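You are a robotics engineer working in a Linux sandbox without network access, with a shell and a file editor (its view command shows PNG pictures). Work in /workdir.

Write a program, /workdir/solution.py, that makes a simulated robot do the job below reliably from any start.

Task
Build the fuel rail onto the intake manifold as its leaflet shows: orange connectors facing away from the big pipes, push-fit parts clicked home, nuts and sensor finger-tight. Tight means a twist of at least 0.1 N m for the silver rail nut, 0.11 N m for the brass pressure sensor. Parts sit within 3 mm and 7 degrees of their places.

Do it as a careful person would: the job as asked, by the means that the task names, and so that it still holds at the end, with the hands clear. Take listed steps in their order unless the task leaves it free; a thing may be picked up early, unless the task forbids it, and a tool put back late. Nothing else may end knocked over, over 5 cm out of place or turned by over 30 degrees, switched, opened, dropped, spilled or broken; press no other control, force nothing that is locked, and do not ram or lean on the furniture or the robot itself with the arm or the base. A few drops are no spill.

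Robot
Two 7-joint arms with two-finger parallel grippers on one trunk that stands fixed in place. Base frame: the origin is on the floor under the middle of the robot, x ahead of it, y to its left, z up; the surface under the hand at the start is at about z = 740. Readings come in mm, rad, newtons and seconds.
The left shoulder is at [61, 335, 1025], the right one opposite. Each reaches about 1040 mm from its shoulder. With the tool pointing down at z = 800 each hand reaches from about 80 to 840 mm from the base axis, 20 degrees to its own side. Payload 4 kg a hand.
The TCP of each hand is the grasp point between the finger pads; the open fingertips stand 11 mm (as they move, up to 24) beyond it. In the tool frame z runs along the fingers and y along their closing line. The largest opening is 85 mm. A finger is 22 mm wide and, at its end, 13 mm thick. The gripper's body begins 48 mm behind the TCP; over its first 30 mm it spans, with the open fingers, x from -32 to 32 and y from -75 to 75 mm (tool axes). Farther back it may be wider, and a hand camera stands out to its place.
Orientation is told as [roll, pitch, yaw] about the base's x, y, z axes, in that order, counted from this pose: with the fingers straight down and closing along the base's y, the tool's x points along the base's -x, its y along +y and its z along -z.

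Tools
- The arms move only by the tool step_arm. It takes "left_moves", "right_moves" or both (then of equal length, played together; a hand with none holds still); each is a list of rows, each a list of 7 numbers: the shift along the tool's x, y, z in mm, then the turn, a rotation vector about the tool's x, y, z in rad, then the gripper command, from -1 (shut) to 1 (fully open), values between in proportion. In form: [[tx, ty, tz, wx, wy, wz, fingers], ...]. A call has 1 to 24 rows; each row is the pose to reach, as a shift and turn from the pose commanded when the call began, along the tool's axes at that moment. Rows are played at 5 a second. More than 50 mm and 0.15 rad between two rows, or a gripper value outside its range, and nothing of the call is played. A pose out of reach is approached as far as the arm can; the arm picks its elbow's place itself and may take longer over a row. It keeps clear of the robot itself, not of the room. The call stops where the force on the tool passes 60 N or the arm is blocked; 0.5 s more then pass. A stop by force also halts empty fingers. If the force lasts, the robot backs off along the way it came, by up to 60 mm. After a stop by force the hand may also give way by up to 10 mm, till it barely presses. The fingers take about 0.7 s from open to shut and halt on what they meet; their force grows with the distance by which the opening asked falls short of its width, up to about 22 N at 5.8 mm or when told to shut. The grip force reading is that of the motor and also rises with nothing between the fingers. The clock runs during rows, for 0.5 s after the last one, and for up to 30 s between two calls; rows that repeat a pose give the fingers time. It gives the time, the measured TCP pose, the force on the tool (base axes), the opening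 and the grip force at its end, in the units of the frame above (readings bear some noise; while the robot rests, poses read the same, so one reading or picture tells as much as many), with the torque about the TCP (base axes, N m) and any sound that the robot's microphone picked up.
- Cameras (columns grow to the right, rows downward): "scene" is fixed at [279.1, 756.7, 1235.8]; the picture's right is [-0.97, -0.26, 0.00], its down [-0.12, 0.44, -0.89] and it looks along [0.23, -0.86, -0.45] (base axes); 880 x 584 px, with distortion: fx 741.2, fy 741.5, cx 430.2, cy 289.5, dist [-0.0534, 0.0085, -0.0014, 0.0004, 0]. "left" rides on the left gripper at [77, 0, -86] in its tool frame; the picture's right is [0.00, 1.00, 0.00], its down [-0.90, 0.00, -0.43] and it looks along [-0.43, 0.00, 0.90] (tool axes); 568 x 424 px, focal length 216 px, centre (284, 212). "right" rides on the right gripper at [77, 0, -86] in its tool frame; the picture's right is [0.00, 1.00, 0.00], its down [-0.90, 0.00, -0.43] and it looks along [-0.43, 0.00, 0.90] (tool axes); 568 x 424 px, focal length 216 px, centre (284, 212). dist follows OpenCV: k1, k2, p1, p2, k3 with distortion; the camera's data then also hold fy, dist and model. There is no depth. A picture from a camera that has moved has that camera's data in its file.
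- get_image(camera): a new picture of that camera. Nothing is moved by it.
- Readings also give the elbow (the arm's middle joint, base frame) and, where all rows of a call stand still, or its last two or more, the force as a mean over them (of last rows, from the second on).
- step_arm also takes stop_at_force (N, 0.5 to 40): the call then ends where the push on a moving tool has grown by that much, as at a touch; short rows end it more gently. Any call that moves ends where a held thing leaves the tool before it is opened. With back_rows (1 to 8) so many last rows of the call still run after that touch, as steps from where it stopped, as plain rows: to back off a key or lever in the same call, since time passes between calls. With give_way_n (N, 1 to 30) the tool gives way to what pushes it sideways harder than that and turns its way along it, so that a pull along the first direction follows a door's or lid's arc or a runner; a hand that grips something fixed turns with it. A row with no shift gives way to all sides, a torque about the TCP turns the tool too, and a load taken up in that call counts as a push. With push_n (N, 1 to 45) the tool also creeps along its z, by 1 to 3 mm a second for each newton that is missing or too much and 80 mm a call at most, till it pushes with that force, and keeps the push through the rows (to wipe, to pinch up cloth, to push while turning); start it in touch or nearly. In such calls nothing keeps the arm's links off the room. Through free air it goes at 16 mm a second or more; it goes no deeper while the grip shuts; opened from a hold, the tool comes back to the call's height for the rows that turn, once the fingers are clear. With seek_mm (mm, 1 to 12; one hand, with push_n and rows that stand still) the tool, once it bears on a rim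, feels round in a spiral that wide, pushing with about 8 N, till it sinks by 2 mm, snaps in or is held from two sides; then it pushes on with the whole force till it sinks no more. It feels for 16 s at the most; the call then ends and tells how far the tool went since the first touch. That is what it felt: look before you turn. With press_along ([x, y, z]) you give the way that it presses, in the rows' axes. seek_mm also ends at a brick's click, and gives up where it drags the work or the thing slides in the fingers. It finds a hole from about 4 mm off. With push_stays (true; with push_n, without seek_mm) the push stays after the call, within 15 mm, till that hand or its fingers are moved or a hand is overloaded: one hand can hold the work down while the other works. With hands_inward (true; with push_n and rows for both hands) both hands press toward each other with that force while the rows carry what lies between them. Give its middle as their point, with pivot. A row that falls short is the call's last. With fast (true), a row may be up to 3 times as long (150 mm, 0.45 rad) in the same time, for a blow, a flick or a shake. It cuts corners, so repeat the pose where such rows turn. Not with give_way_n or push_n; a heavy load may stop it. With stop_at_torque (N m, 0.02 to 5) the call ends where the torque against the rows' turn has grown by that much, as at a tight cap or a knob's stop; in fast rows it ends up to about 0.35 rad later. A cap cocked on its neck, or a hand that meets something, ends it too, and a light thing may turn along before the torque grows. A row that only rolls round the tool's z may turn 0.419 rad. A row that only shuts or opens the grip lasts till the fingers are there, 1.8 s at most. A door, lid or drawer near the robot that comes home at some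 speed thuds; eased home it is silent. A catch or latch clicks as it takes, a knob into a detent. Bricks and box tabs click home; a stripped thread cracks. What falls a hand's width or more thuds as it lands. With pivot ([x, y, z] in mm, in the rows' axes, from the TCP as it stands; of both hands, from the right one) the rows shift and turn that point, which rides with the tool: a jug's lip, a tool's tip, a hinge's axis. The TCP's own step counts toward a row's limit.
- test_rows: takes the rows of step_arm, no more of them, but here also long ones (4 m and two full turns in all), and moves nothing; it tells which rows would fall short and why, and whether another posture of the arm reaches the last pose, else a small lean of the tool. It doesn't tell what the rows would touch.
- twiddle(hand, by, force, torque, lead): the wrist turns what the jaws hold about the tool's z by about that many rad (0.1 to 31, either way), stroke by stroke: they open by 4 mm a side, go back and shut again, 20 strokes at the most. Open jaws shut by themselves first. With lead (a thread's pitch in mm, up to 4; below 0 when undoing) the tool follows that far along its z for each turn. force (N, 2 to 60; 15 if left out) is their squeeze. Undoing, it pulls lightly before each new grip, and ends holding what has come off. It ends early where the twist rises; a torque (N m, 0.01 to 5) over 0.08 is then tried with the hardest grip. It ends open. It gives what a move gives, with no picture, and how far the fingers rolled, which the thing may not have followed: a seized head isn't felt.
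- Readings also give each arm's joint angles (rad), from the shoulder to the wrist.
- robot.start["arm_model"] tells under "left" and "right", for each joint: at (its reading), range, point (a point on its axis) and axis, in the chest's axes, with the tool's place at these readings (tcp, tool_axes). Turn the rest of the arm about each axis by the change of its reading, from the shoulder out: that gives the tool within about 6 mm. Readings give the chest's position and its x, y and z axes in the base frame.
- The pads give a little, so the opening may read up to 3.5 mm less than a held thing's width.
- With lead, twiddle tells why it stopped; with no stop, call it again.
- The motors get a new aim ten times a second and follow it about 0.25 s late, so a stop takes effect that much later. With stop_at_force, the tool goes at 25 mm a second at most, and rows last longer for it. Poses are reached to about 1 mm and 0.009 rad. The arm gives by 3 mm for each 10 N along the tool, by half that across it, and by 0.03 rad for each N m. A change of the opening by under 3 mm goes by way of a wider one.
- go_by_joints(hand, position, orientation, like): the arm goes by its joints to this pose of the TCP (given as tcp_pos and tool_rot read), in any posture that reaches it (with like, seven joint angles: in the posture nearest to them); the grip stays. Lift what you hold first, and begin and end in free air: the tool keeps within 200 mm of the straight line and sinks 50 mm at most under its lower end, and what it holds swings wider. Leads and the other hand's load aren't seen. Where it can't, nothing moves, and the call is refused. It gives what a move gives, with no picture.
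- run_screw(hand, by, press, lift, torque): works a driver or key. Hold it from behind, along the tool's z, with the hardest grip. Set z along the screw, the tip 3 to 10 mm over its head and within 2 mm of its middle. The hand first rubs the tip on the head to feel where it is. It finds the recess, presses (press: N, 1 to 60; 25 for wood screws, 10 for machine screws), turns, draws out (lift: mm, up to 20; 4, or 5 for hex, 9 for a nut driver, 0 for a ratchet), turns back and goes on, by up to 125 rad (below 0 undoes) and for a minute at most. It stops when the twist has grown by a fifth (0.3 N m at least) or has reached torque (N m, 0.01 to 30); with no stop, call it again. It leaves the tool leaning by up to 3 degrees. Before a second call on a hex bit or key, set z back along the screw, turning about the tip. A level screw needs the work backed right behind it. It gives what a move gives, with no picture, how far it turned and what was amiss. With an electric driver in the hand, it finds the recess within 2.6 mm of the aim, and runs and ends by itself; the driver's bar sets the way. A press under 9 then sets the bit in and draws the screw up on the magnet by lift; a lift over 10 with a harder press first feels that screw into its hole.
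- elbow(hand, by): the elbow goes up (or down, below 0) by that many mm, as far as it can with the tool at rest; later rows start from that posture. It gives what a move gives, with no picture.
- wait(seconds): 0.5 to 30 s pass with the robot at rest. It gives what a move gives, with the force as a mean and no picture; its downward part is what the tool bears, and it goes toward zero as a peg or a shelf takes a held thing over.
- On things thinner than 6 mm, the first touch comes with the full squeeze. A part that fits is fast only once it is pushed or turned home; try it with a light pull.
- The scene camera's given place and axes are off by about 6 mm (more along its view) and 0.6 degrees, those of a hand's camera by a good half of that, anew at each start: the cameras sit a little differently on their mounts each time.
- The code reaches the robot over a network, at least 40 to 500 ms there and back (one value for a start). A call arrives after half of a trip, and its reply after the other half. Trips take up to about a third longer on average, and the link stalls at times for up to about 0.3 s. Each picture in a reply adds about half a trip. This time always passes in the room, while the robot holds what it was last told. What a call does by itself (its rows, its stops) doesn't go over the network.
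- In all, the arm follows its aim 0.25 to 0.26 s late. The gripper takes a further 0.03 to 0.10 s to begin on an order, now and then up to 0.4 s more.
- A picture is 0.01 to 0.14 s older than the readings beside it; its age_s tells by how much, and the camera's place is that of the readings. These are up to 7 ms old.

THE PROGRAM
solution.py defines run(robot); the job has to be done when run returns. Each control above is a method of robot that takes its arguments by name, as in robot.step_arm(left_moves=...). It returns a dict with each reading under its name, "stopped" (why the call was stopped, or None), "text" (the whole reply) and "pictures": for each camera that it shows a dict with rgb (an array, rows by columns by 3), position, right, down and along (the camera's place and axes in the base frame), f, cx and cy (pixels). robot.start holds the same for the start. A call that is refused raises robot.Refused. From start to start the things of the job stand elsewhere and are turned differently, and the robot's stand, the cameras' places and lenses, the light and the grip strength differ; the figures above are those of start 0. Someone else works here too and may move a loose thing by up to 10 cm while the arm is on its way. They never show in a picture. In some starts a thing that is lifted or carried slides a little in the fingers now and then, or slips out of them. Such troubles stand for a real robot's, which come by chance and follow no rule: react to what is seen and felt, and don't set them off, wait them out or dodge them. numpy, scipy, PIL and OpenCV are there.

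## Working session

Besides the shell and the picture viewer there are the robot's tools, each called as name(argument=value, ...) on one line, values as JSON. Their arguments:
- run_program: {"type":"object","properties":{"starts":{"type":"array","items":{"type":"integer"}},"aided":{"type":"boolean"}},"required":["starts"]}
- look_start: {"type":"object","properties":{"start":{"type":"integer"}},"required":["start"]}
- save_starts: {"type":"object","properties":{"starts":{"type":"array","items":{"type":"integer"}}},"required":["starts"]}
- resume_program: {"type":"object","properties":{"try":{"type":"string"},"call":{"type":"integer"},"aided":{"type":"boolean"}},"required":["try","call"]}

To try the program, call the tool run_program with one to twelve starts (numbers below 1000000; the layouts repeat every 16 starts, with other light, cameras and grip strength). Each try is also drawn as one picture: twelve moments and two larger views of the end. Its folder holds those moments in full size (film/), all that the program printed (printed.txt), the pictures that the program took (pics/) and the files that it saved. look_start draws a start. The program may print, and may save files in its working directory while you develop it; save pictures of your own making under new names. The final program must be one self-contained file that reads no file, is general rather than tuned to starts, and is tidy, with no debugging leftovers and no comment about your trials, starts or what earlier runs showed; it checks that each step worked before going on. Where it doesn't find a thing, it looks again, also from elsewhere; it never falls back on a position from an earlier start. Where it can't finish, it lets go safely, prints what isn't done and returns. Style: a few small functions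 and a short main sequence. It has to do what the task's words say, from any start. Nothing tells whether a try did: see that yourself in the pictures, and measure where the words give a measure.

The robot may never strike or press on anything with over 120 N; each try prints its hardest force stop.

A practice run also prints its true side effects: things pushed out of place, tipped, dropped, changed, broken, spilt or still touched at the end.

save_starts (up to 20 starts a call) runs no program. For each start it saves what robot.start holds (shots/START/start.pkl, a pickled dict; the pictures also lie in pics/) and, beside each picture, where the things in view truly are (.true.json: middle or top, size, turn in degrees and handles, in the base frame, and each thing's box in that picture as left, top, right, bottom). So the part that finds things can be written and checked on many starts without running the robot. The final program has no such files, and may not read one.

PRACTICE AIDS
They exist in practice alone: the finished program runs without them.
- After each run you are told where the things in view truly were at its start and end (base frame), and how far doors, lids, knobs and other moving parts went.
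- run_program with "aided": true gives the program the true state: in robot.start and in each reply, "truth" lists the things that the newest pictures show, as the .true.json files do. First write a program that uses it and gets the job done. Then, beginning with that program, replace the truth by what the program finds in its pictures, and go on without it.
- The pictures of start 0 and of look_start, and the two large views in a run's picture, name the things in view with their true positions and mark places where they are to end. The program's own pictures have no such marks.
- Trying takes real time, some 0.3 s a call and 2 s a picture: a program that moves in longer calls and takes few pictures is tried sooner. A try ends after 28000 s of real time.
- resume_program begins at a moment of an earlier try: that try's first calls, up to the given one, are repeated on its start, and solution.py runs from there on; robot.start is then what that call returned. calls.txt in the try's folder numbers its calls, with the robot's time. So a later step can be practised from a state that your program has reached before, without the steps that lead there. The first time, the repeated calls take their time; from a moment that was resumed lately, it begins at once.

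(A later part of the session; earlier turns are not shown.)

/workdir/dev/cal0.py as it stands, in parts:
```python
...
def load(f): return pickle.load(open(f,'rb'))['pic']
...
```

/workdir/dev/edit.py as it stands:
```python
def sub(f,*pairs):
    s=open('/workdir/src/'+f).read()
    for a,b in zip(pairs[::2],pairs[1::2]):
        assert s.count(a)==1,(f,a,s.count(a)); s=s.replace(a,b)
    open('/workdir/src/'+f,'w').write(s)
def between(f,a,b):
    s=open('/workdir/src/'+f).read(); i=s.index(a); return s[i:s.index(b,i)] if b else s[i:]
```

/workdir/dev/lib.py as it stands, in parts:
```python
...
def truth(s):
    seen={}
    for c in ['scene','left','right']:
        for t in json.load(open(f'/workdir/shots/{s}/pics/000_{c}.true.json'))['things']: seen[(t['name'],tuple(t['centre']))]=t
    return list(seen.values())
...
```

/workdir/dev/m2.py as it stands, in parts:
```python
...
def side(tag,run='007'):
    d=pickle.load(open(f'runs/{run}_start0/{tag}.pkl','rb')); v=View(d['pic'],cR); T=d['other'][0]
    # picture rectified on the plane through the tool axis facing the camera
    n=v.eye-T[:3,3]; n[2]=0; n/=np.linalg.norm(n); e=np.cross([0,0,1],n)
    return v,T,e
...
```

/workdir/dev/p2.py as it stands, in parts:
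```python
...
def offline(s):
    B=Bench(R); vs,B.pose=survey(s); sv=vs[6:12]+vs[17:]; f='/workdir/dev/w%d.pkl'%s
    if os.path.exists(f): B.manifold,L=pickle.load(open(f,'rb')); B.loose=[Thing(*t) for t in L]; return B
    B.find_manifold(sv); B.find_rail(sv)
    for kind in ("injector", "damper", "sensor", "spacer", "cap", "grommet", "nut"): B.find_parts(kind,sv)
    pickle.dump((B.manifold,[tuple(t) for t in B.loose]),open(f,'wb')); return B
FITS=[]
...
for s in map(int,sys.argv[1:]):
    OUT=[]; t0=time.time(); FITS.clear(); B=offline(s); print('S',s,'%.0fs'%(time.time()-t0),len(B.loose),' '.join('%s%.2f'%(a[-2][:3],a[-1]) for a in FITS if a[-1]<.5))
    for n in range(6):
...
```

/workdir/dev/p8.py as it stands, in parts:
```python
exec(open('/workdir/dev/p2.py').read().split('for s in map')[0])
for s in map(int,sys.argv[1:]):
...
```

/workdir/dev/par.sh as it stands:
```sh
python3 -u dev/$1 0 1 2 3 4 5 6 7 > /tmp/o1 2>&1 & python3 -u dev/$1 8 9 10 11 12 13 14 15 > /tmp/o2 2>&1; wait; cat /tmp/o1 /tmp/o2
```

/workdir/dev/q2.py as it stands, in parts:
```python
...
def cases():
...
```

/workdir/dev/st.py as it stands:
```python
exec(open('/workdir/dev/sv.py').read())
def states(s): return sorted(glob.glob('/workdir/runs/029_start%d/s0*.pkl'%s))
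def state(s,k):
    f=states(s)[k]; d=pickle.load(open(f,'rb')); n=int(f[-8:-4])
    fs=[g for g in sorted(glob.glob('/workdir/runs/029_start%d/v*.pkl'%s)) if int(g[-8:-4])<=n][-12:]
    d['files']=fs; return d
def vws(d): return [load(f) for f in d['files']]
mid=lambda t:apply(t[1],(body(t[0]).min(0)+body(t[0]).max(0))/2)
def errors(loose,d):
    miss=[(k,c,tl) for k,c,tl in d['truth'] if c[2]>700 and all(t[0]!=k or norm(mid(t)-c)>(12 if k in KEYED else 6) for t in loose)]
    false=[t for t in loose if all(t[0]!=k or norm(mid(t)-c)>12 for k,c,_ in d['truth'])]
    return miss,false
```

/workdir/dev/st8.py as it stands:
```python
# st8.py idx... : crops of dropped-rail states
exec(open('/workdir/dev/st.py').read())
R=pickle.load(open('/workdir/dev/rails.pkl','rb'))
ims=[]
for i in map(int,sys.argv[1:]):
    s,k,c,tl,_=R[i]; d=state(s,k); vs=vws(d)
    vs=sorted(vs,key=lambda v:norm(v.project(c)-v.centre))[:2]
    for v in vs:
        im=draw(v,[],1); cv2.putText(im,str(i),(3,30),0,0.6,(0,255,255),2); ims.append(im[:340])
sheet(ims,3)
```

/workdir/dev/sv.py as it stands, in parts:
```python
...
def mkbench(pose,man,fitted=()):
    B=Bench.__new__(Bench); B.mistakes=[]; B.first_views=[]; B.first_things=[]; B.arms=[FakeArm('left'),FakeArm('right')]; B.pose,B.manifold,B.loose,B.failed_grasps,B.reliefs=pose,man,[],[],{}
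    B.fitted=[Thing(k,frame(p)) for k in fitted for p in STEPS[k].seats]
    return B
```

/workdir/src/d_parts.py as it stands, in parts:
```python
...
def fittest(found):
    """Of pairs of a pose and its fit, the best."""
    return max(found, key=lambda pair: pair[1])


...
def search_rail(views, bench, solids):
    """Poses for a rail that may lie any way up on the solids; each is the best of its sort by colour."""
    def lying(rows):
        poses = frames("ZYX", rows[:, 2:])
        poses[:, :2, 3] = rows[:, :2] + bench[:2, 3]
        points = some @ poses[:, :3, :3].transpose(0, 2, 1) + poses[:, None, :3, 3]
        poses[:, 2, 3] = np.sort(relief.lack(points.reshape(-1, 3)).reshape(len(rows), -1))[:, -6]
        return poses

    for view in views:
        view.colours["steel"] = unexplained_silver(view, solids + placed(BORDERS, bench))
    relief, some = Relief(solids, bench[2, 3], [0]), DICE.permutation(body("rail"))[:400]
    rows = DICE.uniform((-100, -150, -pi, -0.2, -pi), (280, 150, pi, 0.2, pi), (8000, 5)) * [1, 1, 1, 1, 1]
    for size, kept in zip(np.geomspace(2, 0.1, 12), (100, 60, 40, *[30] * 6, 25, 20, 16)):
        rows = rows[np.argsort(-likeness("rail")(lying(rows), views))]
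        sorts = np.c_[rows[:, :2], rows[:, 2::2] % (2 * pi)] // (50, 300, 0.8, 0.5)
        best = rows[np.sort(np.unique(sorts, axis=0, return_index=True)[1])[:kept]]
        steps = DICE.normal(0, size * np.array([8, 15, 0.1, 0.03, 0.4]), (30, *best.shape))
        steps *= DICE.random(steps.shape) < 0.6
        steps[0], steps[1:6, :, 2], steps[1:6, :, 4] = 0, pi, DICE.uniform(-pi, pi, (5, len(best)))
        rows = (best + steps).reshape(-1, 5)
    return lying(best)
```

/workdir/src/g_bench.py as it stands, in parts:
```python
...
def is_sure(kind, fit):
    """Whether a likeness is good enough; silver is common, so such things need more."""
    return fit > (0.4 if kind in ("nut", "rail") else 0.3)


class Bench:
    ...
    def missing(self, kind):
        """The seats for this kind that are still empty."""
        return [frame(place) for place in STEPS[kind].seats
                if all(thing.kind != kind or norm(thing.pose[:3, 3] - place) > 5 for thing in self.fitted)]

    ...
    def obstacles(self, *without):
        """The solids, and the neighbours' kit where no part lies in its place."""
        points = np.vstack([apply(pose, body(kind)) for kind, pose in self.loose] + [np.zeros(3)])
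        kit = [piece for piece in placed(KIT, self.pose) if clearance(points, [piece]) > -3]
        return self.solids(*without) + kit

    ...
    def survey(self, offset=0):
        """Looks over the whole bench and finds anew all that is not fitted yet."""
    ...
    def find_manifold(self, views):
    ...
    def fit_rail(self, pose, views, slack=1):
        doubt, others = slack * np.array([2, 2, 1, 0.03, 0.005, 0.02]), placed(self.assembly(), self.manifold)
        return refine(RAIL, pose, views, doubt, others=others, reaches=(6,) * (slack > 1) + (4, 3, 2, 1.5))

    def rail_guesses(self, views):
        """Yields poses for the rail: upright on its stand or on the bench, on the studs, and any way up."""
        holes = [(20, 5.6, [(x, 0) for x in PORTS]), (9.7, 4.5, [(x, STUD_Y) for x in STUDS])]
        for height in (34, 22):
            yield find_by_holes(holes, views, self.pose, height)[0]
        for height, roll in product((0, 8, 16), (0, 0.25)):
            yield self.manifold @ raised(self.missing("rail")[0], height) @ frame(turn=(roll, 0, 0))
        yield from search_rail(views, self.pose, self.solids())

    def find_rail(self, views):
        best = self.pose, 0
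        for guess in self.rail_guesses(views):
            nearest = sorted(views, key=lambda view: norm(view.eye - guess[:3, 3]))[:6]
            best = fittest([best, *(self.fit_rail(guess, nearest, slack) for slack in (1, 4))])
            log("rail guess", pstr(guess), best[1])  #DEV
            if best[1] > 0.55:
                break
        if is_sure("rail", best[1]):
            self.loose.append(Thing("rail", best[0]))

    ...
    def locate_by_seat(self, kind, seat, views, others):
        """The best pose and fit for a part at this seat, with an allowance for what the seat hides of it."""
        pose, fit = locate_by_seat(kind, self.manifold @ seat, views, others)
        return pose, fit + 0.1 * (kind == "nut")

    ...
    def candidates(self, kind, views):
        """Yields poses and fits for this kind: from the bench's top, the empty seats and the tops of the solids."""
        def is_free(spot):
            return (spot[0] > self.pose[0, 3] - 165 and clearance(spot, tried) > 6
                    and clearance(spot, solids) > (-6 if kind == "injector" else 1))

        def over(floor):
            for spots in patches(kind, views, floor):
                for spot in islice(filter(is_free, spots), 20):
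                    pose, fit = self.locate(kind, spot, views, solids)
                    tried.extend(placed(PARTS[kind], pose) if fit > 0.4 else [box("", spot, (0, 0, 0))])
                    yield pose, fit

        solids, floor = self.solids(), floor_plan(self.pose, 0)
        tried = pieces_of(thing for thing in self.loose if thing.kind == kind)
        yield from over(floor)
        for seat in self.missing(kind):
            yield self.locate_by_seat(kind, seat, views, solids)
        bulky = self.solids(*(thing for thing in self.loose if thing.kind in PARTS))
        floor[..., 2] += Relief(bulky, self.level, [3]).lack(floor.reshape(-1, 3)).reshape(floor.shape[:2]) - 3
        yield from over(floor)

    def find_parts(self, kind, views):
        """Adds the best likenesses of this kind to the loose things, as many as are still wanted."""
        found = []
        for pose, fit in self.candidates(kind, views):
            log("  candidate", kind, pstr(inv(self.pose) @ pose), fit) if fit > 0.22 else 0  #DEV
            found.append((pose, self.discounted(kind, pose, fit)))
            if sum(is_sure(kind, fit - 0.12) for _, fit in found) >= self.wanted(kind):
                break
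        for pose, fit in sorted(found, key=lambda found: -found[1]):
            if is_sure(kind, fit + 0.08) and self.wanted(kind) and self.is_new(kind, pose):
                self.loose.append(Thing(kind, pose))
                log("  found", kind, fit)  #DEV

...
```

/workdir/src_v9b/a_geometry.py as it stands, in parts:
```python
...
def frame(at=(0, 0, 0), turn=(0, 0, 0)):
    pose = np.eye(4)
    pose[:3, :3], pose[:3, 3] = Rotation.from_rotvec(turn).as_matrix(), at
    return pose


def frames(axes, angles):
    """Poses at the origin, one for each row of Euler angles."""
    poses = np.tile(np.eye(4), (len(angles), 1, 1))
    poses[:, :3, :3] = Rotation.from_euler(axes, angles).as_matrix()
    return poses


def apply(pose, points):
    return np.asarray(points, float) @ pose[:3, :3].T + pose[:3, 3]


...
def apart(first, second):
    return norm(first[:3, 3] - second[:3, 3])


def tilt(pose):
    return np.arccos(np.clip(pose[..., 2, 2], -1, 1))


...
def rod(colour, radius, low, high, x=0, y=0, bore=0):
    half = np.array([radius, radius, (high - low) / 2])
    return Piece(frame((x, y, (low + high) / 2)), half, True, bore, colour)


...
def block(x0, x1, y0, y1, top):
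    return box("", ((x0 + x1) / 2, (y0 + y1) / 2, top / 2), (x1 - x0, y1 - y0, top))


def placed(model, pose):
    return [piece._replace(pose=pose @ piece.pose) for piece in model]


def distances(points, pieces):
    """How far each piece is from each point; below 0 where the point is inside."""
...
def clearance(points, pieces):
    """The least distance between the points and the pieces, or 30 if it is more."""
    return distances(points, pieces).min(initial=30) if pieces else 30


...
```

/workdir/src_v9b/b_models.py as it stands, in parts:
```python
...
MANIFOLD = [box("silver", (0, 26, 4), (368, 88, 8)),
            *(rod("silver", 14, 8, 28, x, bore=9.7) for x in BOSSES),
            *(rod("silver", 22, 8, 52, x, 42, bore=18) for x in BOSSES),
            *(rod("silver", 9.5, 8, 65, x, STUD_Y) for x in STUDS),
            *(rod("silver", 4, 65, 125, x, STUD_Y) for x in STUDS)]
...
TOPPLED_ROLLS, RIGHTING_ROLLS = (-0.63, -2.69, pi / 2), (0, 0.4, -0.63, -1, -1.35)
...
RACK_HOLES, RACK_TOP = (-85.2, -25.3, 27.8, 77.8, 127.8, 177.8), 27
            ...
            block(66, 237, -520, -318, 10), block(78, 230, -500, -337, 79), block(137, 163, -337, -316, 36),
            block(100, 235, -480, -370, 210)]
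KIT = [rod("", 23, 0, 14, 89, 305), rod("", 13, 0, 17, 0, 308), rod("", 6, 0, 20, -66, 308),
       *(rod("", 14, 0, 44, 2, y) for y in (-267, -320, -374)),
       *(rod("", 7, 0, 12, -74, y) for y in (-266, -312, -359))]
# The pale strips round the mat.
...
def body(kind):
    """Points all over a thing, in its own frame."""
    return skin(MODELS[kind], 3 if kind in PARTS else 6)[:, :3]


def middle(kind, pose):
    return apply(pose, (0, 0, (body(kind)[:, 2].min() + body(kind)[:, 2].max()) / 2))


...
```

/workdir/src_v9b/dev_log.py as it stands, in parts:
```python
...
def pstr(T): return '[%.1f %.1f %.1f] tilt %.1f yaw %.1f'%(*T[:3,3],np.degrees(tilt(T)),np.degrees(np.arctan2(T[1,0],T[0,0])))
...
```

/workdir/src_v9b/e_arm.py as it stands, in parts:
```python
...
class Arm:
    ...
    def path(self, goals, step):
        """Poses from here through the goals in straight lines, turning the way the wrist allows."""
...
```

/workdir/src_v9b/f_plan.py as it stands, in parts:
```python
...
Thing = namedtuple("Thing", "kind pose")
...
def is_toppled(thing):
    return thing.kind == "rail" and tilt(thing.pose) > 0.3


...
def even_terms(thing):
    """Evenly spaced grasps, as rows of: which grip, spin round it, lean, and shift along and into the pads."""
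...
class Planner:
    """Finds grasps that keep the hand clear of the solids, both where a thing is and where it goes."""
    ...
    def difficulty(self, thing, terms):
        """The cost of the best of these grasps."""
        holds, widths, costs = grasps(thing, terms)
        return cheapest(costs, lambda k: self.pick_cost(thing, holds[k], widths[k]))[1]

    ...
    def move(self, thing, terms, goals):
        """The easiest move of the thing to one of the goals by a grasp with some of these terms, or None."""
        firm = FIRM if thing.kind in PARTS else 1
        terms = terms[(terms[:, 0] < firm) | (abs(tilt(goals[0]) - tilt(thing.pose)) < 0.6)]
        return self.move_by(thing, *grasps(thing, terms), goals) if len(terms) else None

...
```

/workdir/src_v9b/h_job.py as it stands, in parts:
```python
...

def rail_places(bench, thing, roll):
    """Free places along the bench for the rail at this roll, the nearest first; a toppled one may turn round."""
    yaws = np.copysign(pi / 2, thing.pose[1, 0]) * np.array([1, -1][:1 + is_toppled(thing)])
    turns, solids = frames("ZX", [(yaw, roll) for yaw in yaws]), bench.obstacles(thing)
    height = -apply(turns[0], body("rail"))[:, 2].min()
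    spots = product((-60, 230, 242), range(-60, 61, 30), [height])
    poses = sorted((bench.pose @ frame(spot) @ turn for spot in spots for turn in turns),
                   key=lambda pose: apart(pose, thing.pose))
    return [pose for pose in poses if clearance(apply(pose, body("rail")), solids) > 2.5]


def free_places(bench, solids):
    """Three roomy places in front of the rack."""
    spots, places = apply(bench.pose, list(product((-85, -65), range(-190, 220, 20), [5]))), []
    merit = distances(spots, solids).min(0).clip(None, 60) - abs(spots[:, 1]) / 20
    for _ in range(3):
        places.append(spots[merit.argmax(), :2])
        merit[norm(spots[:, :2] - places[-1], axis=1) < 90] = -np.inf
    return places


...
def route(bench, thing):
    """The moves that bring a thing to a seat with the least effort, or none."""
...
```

```bash
cd /workdir && python3 - <<'E'
exec(open('dev/edit.py').read())
sub('g_bench.py','product((0, 8, 16), (0, 0.25))','product((0, 7, 14), (0, -0.2, 0.2))',
'best = fittest([best, *(self.fit_rail(guess, nearest, slack) for slack in (1, 4))])','best = fittest([best, self.fit_rail(guess, nearest, 4)])')
sub('d_parts.py',' * [1, 1, 1, 1, 1]','')
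E
cat > dev/st11.py <<'E'
exec(open('/workdir/dev/st.py').read())
L=[]
def log(*a): L.append(a)
for s in map(int,sys.argv[1:]):
    vs,pose=survey(s); sv=vs[6:12]+vs[17:]; B=mkbench(pose,None); B.find_manifold(sv); L.clear(); t0=time.time(); B.find_rail(sv)
    tr=[t for t in truth(s) if t['name']=='fuel rail'][0]
    print(s,np.round(mid(B.loose[0])-tr['centre'],1),len(L),'%.2f'%L[-1][-1],'%.0f s'%(time.time()-t0),flush=True)
E
bash dev/par.sh st11.py; cat dev/r3.py; python3 dev/st8.py 7 18 25 6 9 27
```

```text
0 [-0.6 -0.1 -0.3] 1 0.74 2 s
1 [ 0.1 -0.7 -1. ] 1 0.62 2 s
2 [ 0.8  0.3 -0.6] 2 0.66 4 s
3 [-0.  -0.4 -0.5] 2 0.73 4 s
4 [-0.3  0.1 -0.9] 2 0.66 4 s
5 [-0.2 -0.4 -1.1] 1 0.60 2 s
6 [-0.3 -0.4 -0.8] 1 0.63 2 s
7 [-0.4 -0.4 -0.2] 1 0.64 2 s
8 [-0.2 -0.7 -0.1] 1 0.62 2 s
9 [-0.2 -0.6 -0.7] 1 0.69 2 s
10 [-0.2 -0.5 -0.6] 1 0.61 2 s
11 [-0.5  0.  -1.1] 2 0.78 4 s
12 [ 0.2 -0.4 -0.4] 1 0.62 2 s
13 [-0.3 -0.2 -0.5] 1 0.63 2 s
14 [-0.3 -0.1 -0.8] 1 0.61 2 s
15 [ 0.6 -0.6 -1.5] 2 0.66 4 s
exec(open('/workdir/dev/r1.py').read().split("if __name__")[0])
rng=np.random.default_rng(int(sys.argv[1])); n=0
roll=lambda p:np.degrees(np.arctan2(p[2,1],p[2,2]))
while n<int(sys.argv[2]):
    bench=P(rng.choice([335,385,435,485]),rng.choice([-50,0,50,100]),739.5,0)
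    flip=rng.random()<.3
    man=bench@P((125 if flip else 85)+rng.uniform(-12,12),rng.uniform(-30,30),.5,(90 if flip else -90)+rng.uniform(-7,7))
    r=TOPPLED_ROLLS[n%3]; turn=frame(turn=(r,0,0)); h=-apply(turn,body('rail'))[:,2].min()
    rail=bench@P(rng.uniform(160,275),rng.uniform(-60,60),h+rng.choice([0,4]),rng.choice([-90,90])+rng.uniform(-8,8))@turn
    B=setup(bench,man,rail); th=B.loose[0]
    if clearance(apply(rail,body('rail')),B.obstacles(th))<0 or clearance(apply(man,body('manifold')),placed(FIXTURES,bench))<0: continue
    n+=1; t0=time.time(); r=route(B,th); p=th.pose; out=[]
    for m in r: out.append(mstr(p,m._replace()).split(' ->')[0]+' -> '+pstr(inv(bench)@m.goal).split(' tilt')[0]+' roll %.0f yaw %.0f'%(roll(m.goal),np.degrees(np.arctan2(m.goal[1,0],m.goal[0,0])))); p=m.goal
    print(bench[:2,3],int(flip),pstr(inv(bench)@rail),'roll %.0f'%roll(rail),out or 'NONE','%.0fs'%(time.time()-t0),flush=True)
```

View /workdir/pics/s.png

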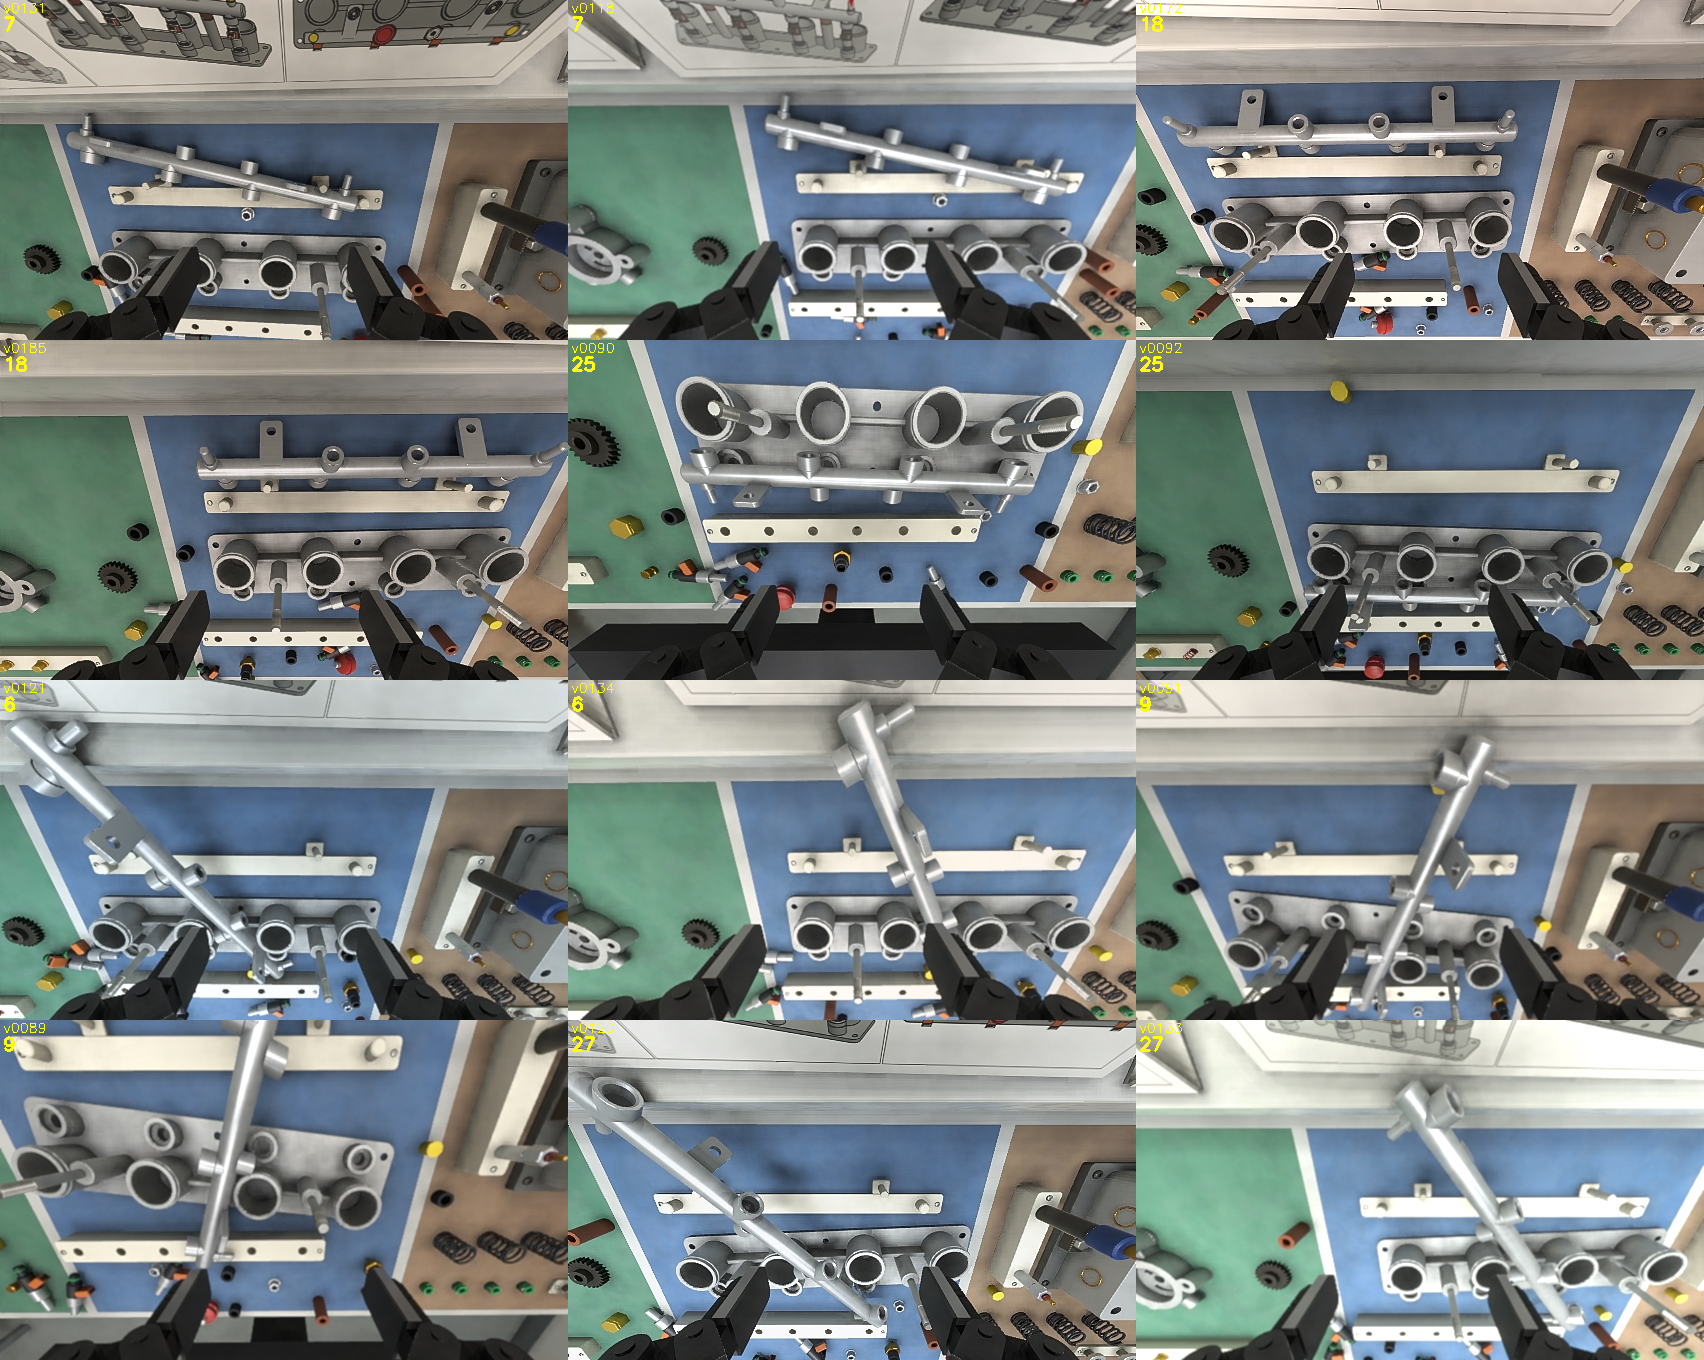

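```bash
cd /workdir && cat > dev/st12.py <<'E'
# st12.py idx... : routes for the dropped rails (poses cached in railposes.pkl)
exec(open('/workdir/dev/st.py').read())
R=pickle.load(open('/workdir/dev/rails.pkl','rb'))
def log(*a): pass
roll=lambda p:np.degrees(np.arctan2(p[2,1],p[2,2]))
def mstr(p,mv):
    a,b=p@mv.hold,mv.goal@mv.hold
    return '%s%d %.0f>%.0f%s'%(mv.arm.side[0],mv.width,180-np.degrees(tilt(a)),180-np.degrees(tilt(b)),' T%.1f'%mv.tightness if mv.tightness>.5 else '')
def case(i):
    s,k,c,tl,oks=R[i]; f='/workdir/dev/rp%d.pkl'%i; d=state(s,k); B=mkbench(d['pose'],d['man'],('spacer','grommet','injector')[:3*FULL])
    if not os.path.exists(f):
        for kk in range(k,k+len(oks)):
            got=[t for t in state(s,kk)['loose'] if t[0]=='rail' and norm(mid(t)-c)<4]
            if got: break
        else:
            B0=mkbench(d['pose'],d['man'])
            for _ in range(3):
                B0.find_rail(vws(d)); got=B0.loose
                if got: break
        pickle.dump(got[0][1],open(f,'wb'))
    B.loose=[Thing('rail',pickle.load(open(f,'rb')))]; return B
FULL=0
if __name__=='__main__':
  for i in map(int,sys.argv[1:]):
    B=case(i); th=B.loose[0]; t0=time.time(); r=route(B,th); p=th.pose; out=[]
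    for m in r: out.append(mstr(p,m)+' -> '+pstr(inv(B.pose)@m.goal).split(' tilt')[0]+' roll %.0f yaw %.0f'%(roll(m.goal),np.degrees(np.arctan2(m.goal[1,0],m.goal[0,0])))); p=m.goal
    print(i,B.pose[:2,3].round(),pstr(inv(B.pose)@th.pose),'roll %.0f'%roll(th.pose),out or 'NONE','%.0fs'%(time.time()-t0),flush=True)
E
(python3 dev/st12.py 5 6 7 9 10 11 > /tmp/o1 2>&1 & python3 dev/st12.py 14 15 16 17 18 25 27 > /tmp/o2 2>&1; wait; cat /tmp/o1 /tmp/o2)
```

```text
5 [385. 150.] [175.8 1.7 33.4] tilt 5.1 yaw -80.6 roll 3 ['l20 4>2 -> [71.1 3.1 100.0] roll 0 yaw -90'] 5s
6 [385.  -0.] [163.6 23.9 52.9] tilt 86.8 yaw 27.5 roll 87 ['r20 52>14 -> [-60.0 60.0 24.4] roll 23 yaw 90'] 1s
7 [485. 100.] [222.9 30.7 13.4] tilt 100.6 yaw 78.0 roll 101 NONE 6s
9 [435.  50.] [143.9 -31.8 64.6] tilt 104.8 yaw -21.4 roll 105 ['r20 44>40 -> [242.0 -60.0 24.4] roll 23 yaw 90'] 1s
10 [435.  50.] [142.4 -42.2 44.6] tilt 16.3 yaw -33.8 roll 16 ['l20 1>15 -> [119.5 3.4 101.1] roll 0 yaw 83'] 4s
11 [385. 100.] [149.5 -34.3 72.1] tilt 173.6 yaw -33.7 roll 180 ['l20 31>4 -> [230.0 -30.0 28.8] roll -154 yaw 90', 'l20 30>47 -> [242.0 -60.0 43.5] roll -77 yaw -90'] 2s
14 [385. 100.] [140.4 -84.3 37.0] tilt 103.5 yaw -83.2 roll 104 NONE 18s
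15 [385. 100.] [170.0 -82.6 20.1] tilt 124.8 yaw -90.9 roll 125 NONE 6s
16 [435.  49.] [175.5 -2.7 33.7] tilt 157.7 yaw -86.0 roll -158 ['l20 5>2 -> [230.0 0.0 28.8] roll -154 yaw 90', 'l20 35>42 -> [242.0 0.0 43.5] roll -77 yaw -90'] 1s
17 [435.  49.] [230.4 -0.2 28.1] tilt 155.4 yaw 89.7 roll -155 ['l20 35>43 -> [242.0 0.0 43.5] roll -77 yaw -90'] 1s
18 [435.  49.] [227.4 -1.2 22.8] tilt 35.6 yaw -89.6 roll -36 ['l20 9>9 -> [-60.0 0.0 24.1] roll -36 yaw -90', 'l20 18>30 -> [230.0 -30.0 22.0] roll 0 yaw -90'] 1s
25 [385. -50.] [57.1 26.1 37.5] tilt 103.5 yaw -92.1 roll 103 NONE 17s
27 [435.  -0.] [168.3 7.5 66.8] tilt 116.9 yaw -141.0 roll 117 NONE 23s
```

```bash
cd /workdir && cat > /tmp/t.py <<'E'
import sys; A=sys.argv[1:]; 
exec(open('/workdir/dev/st12.py').read().split("if __name__")[0])
for i in map(int,A):
    B=case(i); th=B.loose[0]; pl=Planner(B,B.obstacles(th)); terms=even_terms(th)
    print(i,'difficulty',pl.difficulty(th,terms),len(terms))
    for r in TOPPLED_ROLLS:
        for pose in rail_places(B,th,r):
            m=pl.move(th,terms,[pose])
            if m:
                there=Thing('rail',m.goal); t2=even_terms(there)
                res=[(round(np.degrees(r2)),mstr(m.goal,m2)) for r2 in RIGHTING_ROLLS if (ps:=rail_places(B,th,r2)) and (m2:=pl.move(there,t2,ps))]
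                print('  ',round(np.degrees(r)),pstr(inv(B.pose)@pose),mstr(th.pose,m),res)
E
python3 /tmp/t.py 7 25 27 14 15 2>&1 | cut -c1-200 | awk '{c[$1]++; if(c[$1]<14||$2=="difficulty")print}'
```

```text
7 difficulty 2.4766107697061646 1924
25 difficulty 0.00017826785050515206 2084
   90 [-60.0 30.0 10.7] tilt 90.0 yaw -90.0 l20 10>4 []
   90 [-60.0 30.0 10.7] tilt 90.0 yaw 90.0 l20 10>4 []
   90 [-60.0 0.0 10.7] tilt 90.0 yaw -90.0 l20 10>4 []
   90 [-60.0 0.0 10.7] tilt 90.0 yaw 90.0 l20 10>4 []
   90 [-60.0 60.0 10.7] tilt 90.0 yaw -90.0 r20 10>4 []
   90 [-60.0 60.0 10.7] tilt 90.0 yaw 90.0 r20 10>4 []
   90 [-60.0 -30.0 10.7] tilt 90.0 yaw -90.0 l20 10>4 []
   90 [-60.0 -30.0 10.7] tilt 90.0 yaw 90.0 l20 10>4 []
   90 [-60.0 -60.0 10.7] tilt 90.0 yaw -90.0 l20 10>4 []
   90 [-60.0 -60.0 10.7] tilt 90.0 yaw 90.0 l20 10>4 []
   90 [230.0 30.0 10.7] tilt 90.0 yaw -90.0 r20 44>30 []
   90 [230.0 0.0 10.7] tilt 90.0 yaw -90.0 r20 44>30 []
   90 [230.0 -30.0 10.7] tilt 90.0 yaw -90.0 r20 45>31 []
27 difficulty 0.25902969386673247 2064
   -154 [-60.0 30.0 28.8] tilt 154.1 yaw -90.0 r20 55>41 []
14 difficulty 1.2382090476580592 2092
15 difficulty 1.8368475199124479 2476
```

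```bash
cd /workdir && python3 - <<'E'
exec(open('dev/edit.py').read())
sub('h_job.py', between('h_job.py','def rail_places(','def free_places'), '''def rail_places(bench, thing, roll):
    """Free places along the bench for the rail at this roll, the nearest first. A toppled one may turn round,
    and may be stood on the rack, where the hand can lean farther."""
    yaws = np.copysign(pi / 2, thing.pose[1, 0]) * np.array([1, -1][:1 + is_toppled(thing)])
    turns, solids = frames("ZX", [(yaw, roll) for yaw in yaws]), bench.obstacles(thing)
    height = 6 * (roll > 1) - apply(turns[0], body("rail"))[:, 2].min()
    poses = [frame(spot) @ turn for spot in product((-60, 230, 242), range(-60, 61, 30), [height]) for turn in turns]
    if is_toppled(thing) and 0 <= roll < 1:
        poses += [frame((-6 * turn[0, 1], 45, RACK_TOP + 3 + height)) @ turn for turn in turns]
    poses = sorted(bench.pose @ poses, key=lambda pose: apart(pose, thing.pose))
    return [pose for pose in poses if clearance(apply(pose, body("rail")), solids) > 2.5]


''')
E
(python3 dev/st12.py 5 6 7 9 10 11 > /tmp/o1 2>&1 & python3 dev/st12.py 14 15 16 17 18 25 27 > /tmp/o2 2>&1; wait; cat /tmp/o1 /tmp/o2)
```

```text
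5 [385. 150.] [175.8 1.7 33.4] tilt 5.1 yaw -80.6 roll 3 ['l20 4>2 -> [71.1 3.1 100.0] roll 0 yaw -90'] 6s
6 [385.  -0.] [163.6 23.9 52.9] tilt 86.8 yaw 27.5 roll 87 ['r20 52>37 -> [-6.0 45.0 52.0] roll 0 yaw -90'] 1s
7 [485. 100.] [222.9 30.7 13.4] tilt 100.6 yaw 78.0 roll 101 ['r20 18>28 -> [-60.0 -0.0 16.7] roll 90 yaw -90', 'r20 35>32 -> [242.0 -0.0 24.4] roll 23 yaw 90'] 9s
9 [435.  50.] [143.9 -31.8 64.6] tilt 104.8 yaw -21.4 roll 105 ['r20 44>40 -> [242.0 -60.0 24.4] roll 23 yaw 90'] 1s
10 [435.  50.] [142.4 -42.2 44.6] tilt 16.3 yaw -33.8 roll 16 ['l20 0>16 -> [119.5 3.4 101.1] roll 0 yaw 83'] 4s
11 [385. 100.] [149.5 -34.3 72.1] tilt 173.6 yaw -33.7 roll 180 ['l20 31>4 -> [230.0 -30.0 28.8] roll -154 yaw 90', 'l20 30>47 -> [242.0 -60.0 43.5] roll -77 yaw -90'] 1s
14 [385. 100.] [140.4 -84.3 37.0] tilt 103.5 yaw -83.2 roll 104 NONE 32s
15 [385. 100.] [170.0 -82.6 20.1] tilt 124.8 yaw -90.9 roll 125 NONE 8s
16 [435.  49.] [175.5 -2.7 33.7] tilt 157.7 yaw -86.0 roll -158 ['l20 5>2 -> [230.0 0.0 28.8] roll -154 yaw 90', 'l20 35>42 -> [242.0 0.0 43.5] roll -77 yaw -90'] 1s
17 [435.  49.] [230.4 -0.2 28.1] tilt 155.4 yaw 89.7 roll -155 ['l20 35>43 -> [242.0 0.0 43.5] roll -77 yaw -90'] 1s
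18 [435.  49.] [227.4 -1.2 22.8] tilt 35.6 yaw -89.6 roll -36 ['r20 18>47 T1.5 -> [-6.0 45.0 52.0] roll 0 yaw -90'] 1s
25 [385. -50.] [57.1 26.1 37.5] tilt 103.5 yaw -92.1 roll 103 ['l20 30>17 -> [230.0 0.0 16.7] roll 90 yaw -90', 'r20 30>37 -> [5.5 45.0 54.4] roll 23 yaw 90'] 4s
27 [435.  -0.] [168.3 7.5 66.8] tilt 116.9 yaw -141.0 roll 117 ['l20 32>30 -> [-60.0 0.0 16.7] roll 90 yaw -90', 'l20 15>52 -> [5.5 45.0 54.4] roll 23 yaw 90'] 4s
```

```bash
cd /workdir && mkdir -p dev/oldw && mv dev/w[0-9]*.pkl dev/oldw/ && python3 - <<'E'
s=open('dev/p2.py').read()
s=s.replace("    pickle.dump((B.manifold","""    B.loose.sort(key=lambda thing: -clearance(middle(*thing), placed(MANIFOLD, B.manifold)))
    old=pickle.load(open('/workdir/dev/oldw/w%d.pkl'%s,'rb'))[1]
    same=lambda a,b:a[0]==b[0] and norm(middle(*a)-middle(*b))<3
    print('  NEW',[(t[0],pstr(inv(B.pose)@t[1])) for t in B.loose if not any(same(t,o) for o in old)],'GONE',[(t[0],pstr(inv(B.pose)@t[1])) for t in old if not any(same(t,o) for o in B.loose)])
    pickle.dump((B.manifold""")
s=s.replace("for a in FITS if a[-1]<.5","for a in FITS if a[0]=='  found' and a[-1]<.5")
open('dev/p2.py','w').write(s)
E
timeout 570 bash dev/par.sh p2.py | cut -c1-600
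```

```text
  NEW [] GONE []
S 0 24s 17 
    |; inj r17 0>2~; inj r17 30>60~; inj l76 18>16~; inj r17 30>60~; inj l17 45>45~; inj r17 29>60~; cap l16 15>15 54s
  NEW [] GONE []
S 1 27s 17 gro0.43
    ASIDE injector; inj r76 2>1~; |; spa r18 15>15; inj l17 14>15; inj l17 30>60~; inj r17 1>3~; inj l17 30>60~; inj r17 17>16~; inj l17 45>45 T0.8~; dam l34 45>10~; dam r34 35>45; sen l25 15>15; cap l16 38>45 91s
  NEW [] GONE []
S 2 23s 17 inj0.49 sen0.43
    |; gro r18 15>15; inj r76 22>27~; inj r17 30>60~; inj l17 44>45~; inj r17 44>45~; inj l17 29>60~; rai r20 33>33; cap l16 14>14 80s
  NEW [] GONE []
S 3 22s 17 
    |; spa l18 15>15; inj l17 10>11 T0.8~; inj r17 45>45~; inj l10 1>1~; inj l17 45>45~; inj l17 0>2~; inj l17 45>45~; inj l17 44>45~; rai l20 19>20 57s
  NEW [('nut', '[205.2 -272.0 43.7] tilt 97.4 yaw -97.4')] GONE []
S 4 46s 17 inj0.43 inj0.41 sen0.46 spa0.45 cap0.48 nut0.41
    |; inj r17 40>30~; inj l17 1>2~; inj l17 45>45~; inj l17 29>60~; inj r17 30>60~; rai l20 11>11; NONE there is no way to move the nut ['[205.2 -272.0 43.7] tilt 97.4 yaw -97.4']; dam l34 60>40~; dam l34 20>60; cap l18 4>4~; cap r16 41>45 78s
  NEW [] GONE []
S 5 24s 17 
    |; inj l76 13>15~; inj r17 30>60~; inj l17 45>45~; inj r17 1>2~; inj r17 30>60~; inj l17 29>60~; cap r16 15>15; cap r16 27>27 49s
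  NEW [] GONE []
S 6 20s 17 sen0.42
    |; inj l10 6>6~; inj r17 45>45~; inj l76 3>0~; inj r17 45>45~; inj r76 2>0~; inj r17 45>45~; inj l17 29>60~; rai l20 0>1; dam r34 60>40~; dam r34 35>45; cap r16 30>30 43s
  NEW [] GONE []
S 7 18s 17 
    |; inj l76 6>4~; inj r17 30>60~; inj l76 2>0~; inj r17 30>60~; inj r17 29>60~; inj r17 44>45~; rai r20 4>4; cap l16 15>15 43s
RSS 309.92
  NEW [] GONE []
S 8 23s 17 dam0.45 sen0.46
    |; gro r18 15>15; inj l17 44>45~; inj l17 29>60~; inj r76 4>0~; inj r17 45>45~; inj r17 1>2~; inj r17 30>60~; rai l20 24>23; nut l15 26>26; dam r34 10>10~; dam r34 20>60 75s
  NEW [] GONE []
S 9 20s 17 
    |; inj l12 9>11~; inj r17 30>60~; inj l17 29>60~; inj r12 1>2~; inj r17 30>60~; inj l17 29>60~; dam l34 23>10~; dam r34 35>45; cap r16 15>15 52s
  NEW [('grommet', '[-3.6 -323.3 0.2] tilt 0.0 yaw 92.7')] GONE [('grommet', '[29.2 65.1 0.1] tilt 0.0 yaw -0.0')]
S 10 25s 17 gro0.45
    ASIDE injector; inj l17 16>15~; |; inj l17 45>45~; inj l17 2>2~; inj l17 45>45~; inj r17 30>60~; inj l17 29>60~; rai l20 15>15; nut l15 15>15; cap r16 15>15 52s
  NEW [] GONE []
S 11 28s 17 inj0.49
    |; inj l17 15>15; inj l17 0>1~; inj r17 45>45~; inj r17 1>3~; inj r17 30>60~; inj r17 1>2~; inj l17 45>45~; rai l20 13>14 55s
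  NEW [] GONE []
S 12 24s 17 sen0.48
    |; gro r18 15>15; inj r76 4>0~; inj l17 30>60~; inj r76 14>15~; inj l17 30>60~; inj l17 14>15~; inj l17 30>60~; inj l17 48>45~; cap l16 15>15 50s
  NEW [] GONE []
S 13 18s 17 sen0.46
    |; spa l18 15>15; inj l17 29>60~; inj l17 0>2~; inj r17 30>60~; inj l17 29>60~; inj l17 29>60~; rai l20 0>1; dam r34 15>15; sen l25 43>61; cap r16 1>1; cap r18 9>8~; cap r16 41>45 55s
  NEW [] GONE []
S 14 18s 17 
    ASIDE nut; nut l15 0>0~; |; inj r17 2>1~; inj r17 30>60~; inj l17 1>2~; inj r17 30>60~; inj r17 3>2~; inj r17 30>60~; inj r17 0>2~; inj r17 30>60~; cap l16 30>30 57s
  NEW [] GONE []
S 15 20s 17 spa0.49 gro0.47
    |; ASIDE injector; inj l17 41>30~; inj l17 0>1~; inj r17 30>60~; inj l17 29>60~; inj l17 45>45~; rai r20 23>23~; rai r20 21>21; nut r15 15>15; cap r16 15>15 96s
RSS 366.7
```

```bash
cd /workdir
cat > dev/f5.py <<'E'
# f5.py start kind : candidates of a kind in the first survey
exec(open('/workdir/dev/sv.py').read())
s,kind=int(sys.argv[1]),sys.argv[2]
vs,pose=survey(s); sv=vs[6:12]+vs[17:]; man,L=pickle.load(open('/workdir/dev/oldw/w%d.pkl'%s,'rb')); B=mkbench(pose,man)
order=["rail","injector", "damper", "sensor", "spacer", "cap", "grommet", "nut"]
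B.loose=[Thing(*t) for t in L if order.index(t[0])<order.index(kind)]
B.find_parts(kind,sv)
print([pstr(inv(pose)@t[1]) for t in L if t[0]==kind])
E
python3 dev/f5.py 10 grommet & python3 dev/f5.py 4 nut > /tmp/o2; wait; echo; cat /tmp/o2; diff <(sed -n '/def find_parts/,/def close_views/p' src_v8/g_bench.py) /dev/null; grep -n "def is_sure" -A4 src_v8/g_bench.py
```

```text
  candidate grommet [-82.3 -179.2 -0.3] tilt 0.0 yaw -59.9 0.881
  candidate grommet [101.1 247.4 0.3] tilt 0.0 yaw -0.0 0.891
  candidate grommet [-3.4 -265.7 0.2] tilt 0.0 yaw 45.1 0.37
  candidate grommet [26.9 -20.2 0.1] tilt 0.0 yaw -25.5 0.701
  candidate grommet [-3.5 -323.1 0.2] tilt 0.0 yaw 40.3 0.441
  found grommet 0.891
  found grommet 0.881
  found grommet 0.701
  found grommet 0.441
['[101.1 247.4 0.3] tilt 0.0 yaw -0.0', '[-82.3 -179.2 -0.3] tilt 0.0 yaw 63.4', '[29.2 65.1 0.1] tilt 0.0 yaw -0.0', '[26.9 -20.1 0.1] tilt 0.0 yaw -29.6']

  candidate nut [-33.8 -188.3 0.3] tilt 0.0 yaw 76.4 0.669
  candidate nut [189.2 158.4 16.3] tilt 138.6 yaw -54.0 0.359
  candidate nut [195.8 -152.8 15.0] tilt 180.0 yaw 161.9 0.324
  candidate nut [117.4 229.6 14.3] tilt 0.0 yaw 122.4 0.232
  candidate nut [230.3 57.3 11.0] tilt 180.0 yaw 145.1 0.282
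  candidate nut [229.6 4.0 11.0] tilt 180.0 yaw 137.7 0.257
  candidate nut [73.5 -327.5 10.0] tilt 0.0 yaw 36.6 0.235
  candidate nut [-128.4 -352.2 8.6] tilt 97.4 yaw 106.7 0.237
  candidate nut [228.4 -42.7 0.0] tilt 0.0 yaw -144.0 0.262
  candidate nut [116.8 82.2 113.2] tilt 35.2 yaw -98.5 0.226
  candidate nut [117.6 -110.6 112.8] tilt 32.7 yaw -88.7 0.302
  candidate nut [205.1 -272.0 43.7] tilt 97.4 yaw -98.4 0.397
  candidate nut [195.4 113.7 40.2] tilt 97.4 yaw -81.6 0.26
  candidate nut [233.8 171.3 44.7] tilt 137.6 yaw 101.2 0.225
  candidate nut [231.2 -327.2 10.0] tilt 0.0 yaw 175.7 0.226
  candidate nut [226.5 -125.9 33.7] tilt 14.4 yaw 45.4 0.246
  candidate nut [195.4 113.7 40.3] tilt 97.4 yaw -81.4 0.265
  candidate nut [93.7 -159.6 36.8] tilt 97.4 yaw 32.6 0.27
  candidate nut [228.7 -324.9 87.7] tilt 97.4 yaw 99.4 0.237
  found nut 0.669
  found nut 0.397
['[-33.8 -188.2 0.3] tilt 0.0 yaw 4.9']
1,17d0
<     def find_parts(self, kind, views):
<         """Adds the best likenesses of this kind to the loose things, as many as are still wanted."""
<         found, solids = [], self.solids()
<         for spot in patches(kind, views, self.pose):
<             taken = [piece for pose, fit in found if fit > 0.4 for piece in placed(PARTS[kind][:1], pose)]
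<             is_free = clearance(spot, solids) > (-6 if kind == "injector" else 1) and clearance(spot, taken) > 5
<             if is_free and spot[0] > self.pose[0, 3] - 165:
<                 pose, fit = self.locate(kind, spot, views, solids)
<                 found.append((pose, fit * self.is_new(kind, pose)))
<             if sum(is_sure(kind, fit - 0.12) for _, fit in found) >= self.wanted(kind) or len(found) > 25:
<                 break
<         for pose, fit in sorted(found, key=lambda found: -found[1]):
<             if is_sure(kind, fit) and self.wanted(kind) and self.is_new(kind, pose):
<                 self.loose.append(Thing(kind, pose))
<                 log("  found", kind, fit)  #DEV
< 
<     def close_views(self, arm, spot, yaw):
13:def is_sure(kind, fit):
14-    """Whether a likeness is good enough; black and silver are common, so such things need more."""
15-    return fit > (0.4 if kind in ("grommet", "nut", "rail") else 0.3)
16-
17-
```

```bash
cd /workdir && cat > /tmp/t.py <<'E'
exec(open('/workdir/dev/sv.py').read())
for s in range(16):
    d=(glob.glob('/workdir/runs/009_start%d'%s)+glob.glob('/workdir/runs/010_start%d'%s))[0]
    l=[x for x in open(d+'/log.txt') if x.startswith('mount')][-1]
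    pose=frame(list(map(float,re.findall(r'\[([^\]]*)\] tilt',l)[0].split())))
    man,L=pickle.load(open('/workdir/dev/oldw/w%d.pkl'%s,'rb'))
    for k,p in L:
        g=distances(apply(p,body(k)),placed(KIT,pose)).min(1)
        if g.min()<3: print(s,k,pstr(inv(pose)@p),'kit',g.argmin(),g.min().round(1),'mid',distances(middle(k,p),placed(KIT,pose)).min().round(1))
E
python3 /tmp/t.py; grep -h "found" runs/02[678]_*/log.txt | awk '{k=$2; n[k]++; if(!(k in m)||$3<m[k])m[k]=$3; if($3<0.5)lo[k]++} END{for(k in n)print k,n[k],m[k],lo[k]}'
```

```text
7 injector [-103.4 322.0 8.0] tilt 89.1 yaw 22.3 kit 2 2.9 mid 11.4
10 injector [-35.0 288.4 7.2] tilt 88.5 yaw 95.7 kit 1 -8.1 mid -3.9
spacer 69 0.324 6
cap 220 0.509 
nut 199 0.484 2
the 4 damper 
damper 106 0.344 30
sensor 109 0.302 51
injector 249 0.309 17
grommet 173 0.403 7
```

```bash
cd /workdir && python3 - <<'E'
exec(open('dev/edit.py').read())
sub('b_models.py','''            block(100, 235, -480, -370, 210)]
''','''            block(100, 235, -480, -370, 210), *(rod("", 14, 0, 44, 2, y) for y in (-267, -320, -374))]
''','''       *(rod("", 14, 0, 44, 2, y) for y in (-267, -320, -374)),
''','')
sub('g_bench.py','''silver is common, so such things need more."""
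    return fit > (0.4 if kind in ("nut", "rail") else 0.3)''','''black and silver are common, so such things need more."""
    return fit > (0.4 if kind in ("grommet", "nut", "rail") else 0.3)''',
'fit + 0.1 * (kind == "nut")','fit + 0.1 * (kind in ("grommet", "nut"))',
'''"""Yields poses and fits for this kind: from the bench's top, the empty seats and the tops of the solids."""''',
'''"""Yields poses and fits for this kind: from the bench's top and, once the work has begun and something
        may have fallen, from the empty seats and the tops of the solids."""''',
'''        yield from over(floor)
        for seat in self.missing(kind):
''','''        yield from over(floor)
        if not self.first_views:
            return
        for seat in self.missing(kind):
''',
'if is_sure(kind, fit + 0.08) and','if is_sure(kind, fit + 0.08 * bool(self.first_views)) and')
E
python3 - <<'E'
import pickle
for i,c in enumerate(pickle.load(open('/workdir/dev/cases.pkl','rb'))): print(i,c[:3],end='; ')
E
echo; python3 dev/f5.py 10 grommet & python3 dev/f5.py 4 nut > /tmp/o2; wait; echo; cat /tmp/o2
```

```text
0 (0, 3, 'grommet'); 1 (0, 6, 'rail'); 2 (0, 8, 'rail'); 3 (0, 8, 'grommet'); 4 (0, 9, 'grommet'); 5 (0, 11, 'rail'); 6 (1, 1, 'grommet'); 7 (1, 7, 'nut'); 8 (2, 1, 'grommet'); 9 (2, 2, 'rail'); 10 (2, 10, 'nut'); 11 (3, 9, 'grommet'); 12 (5, 8, 'grommet'); 13 (5, 10, 'rail'); 14 (5, 12, 'spacer'); 15 (5, 16, 'injector'); 16 (6, 1, 'rail'); 17 (6, 2, 'grommet'); 18 (6, 2, 'cap'); 19 (6, 6, 'rail'); 20 (8, 1, 'rail'); 21 (8, 3, 'grommet'); 22 (8, 4, 'rail'); 23 (8, 4, 'grommet'); 24 (8, 6, 'nut'); 25 (8, 7, 'rail'); 26 (8, 7, 'injector'); 27 (8, 10, 'nut'); 28 (8, 11, 'grommet'); 29 (9, 6, 'grommet'); 30 (9, 10, 'grommet'); 31 (9, 11, 'grommet'); 32 (9, 14, 'grommet'); 33 (12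, 3, 'rail'); 34 (12, 4, 'grommet'); 35 (12, 10, 'rail'); 36 (12, 10, 'grommet'); 37 (12, 12, 'rail'); 38 (12, 14, 'rail'); 39 (12, 14, 'grommet'); 40 (13, 2, 'grommet'); 41 (13, 6, 'rail'); 42 (13, 6, 'grommet'); 43 (13, 9, 'grommet'); 44 (13, 13, 'rail'); 45 (13, 13, 'grommet'); 46 (15, 2, 'rail'); 47 (15, 5, 'rail'); 48 (15, 12, 'grommet'); 49 (15, 13, 'grommet'); 
  candidate grommet [-82.3 -179.2 -0.3] tilt 0.0 yaw -59.9 0.881
  candidate grommet [101.1 247.4 0.3] tilt 0.0 yaw -0.0 0.891
  candidate grommet [26.9 -20.2 0.1] tilt 0.0 yaw -32.1 0.687
  candidate grommet [29.3 65.2 0.1] tilt 0.0 yaw 117.2 0.73
  found grommet 0.891
  found grommet 0.881
  found grommet 0.73
  found grommet 0.687
['[101.1 247.4 0.3] tilt 0.0 yaw -0.0', '[-82.3 -179.2 -0.3] tilt 0.0 yaw 63.4', '[29.2 65.1 0.1] tilt 0.0 yaw -0.0', '[26.9 -20.1 0.1] tilt 0.0 yaw -29.6']

  candidate nut [-33.8 -188.3 0.3] tilt 0.0 yaw 76.4 0.669
  candidate nut [189.2 158.4 16.3] tilt 138.6 yaw -54.0 0.359
  candidate nut [195.8 -152.8 15.0] tilt 180.0 yaw 161.9 0.324
  candidate nut [117.4 229.6 14.3] tilt 0.0 yaw 122.4 0.232
  candidate nut [230.3 57.3 11.0] tilt 180.0 yaw 145.1 0.282
  candidate nut [229.6 4.0 11.0] tilt 180.0 yaw 137.7 0.257
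  candidate nut [73.5 -327.5 10.0] tilt 0.0 yaw 36.6 0.235
  candidate nut [-128.4 -352.2 8.6] tilt 97.4 yaw 106.7 0.237
  candidate nut [228.4 -42.7 0.0] tilt 0.0 yaw -144.0 0.262
  found nut 0.669
['[-33.8 -188.2 0.3] tilt 0.0 yaw 4.9']
```

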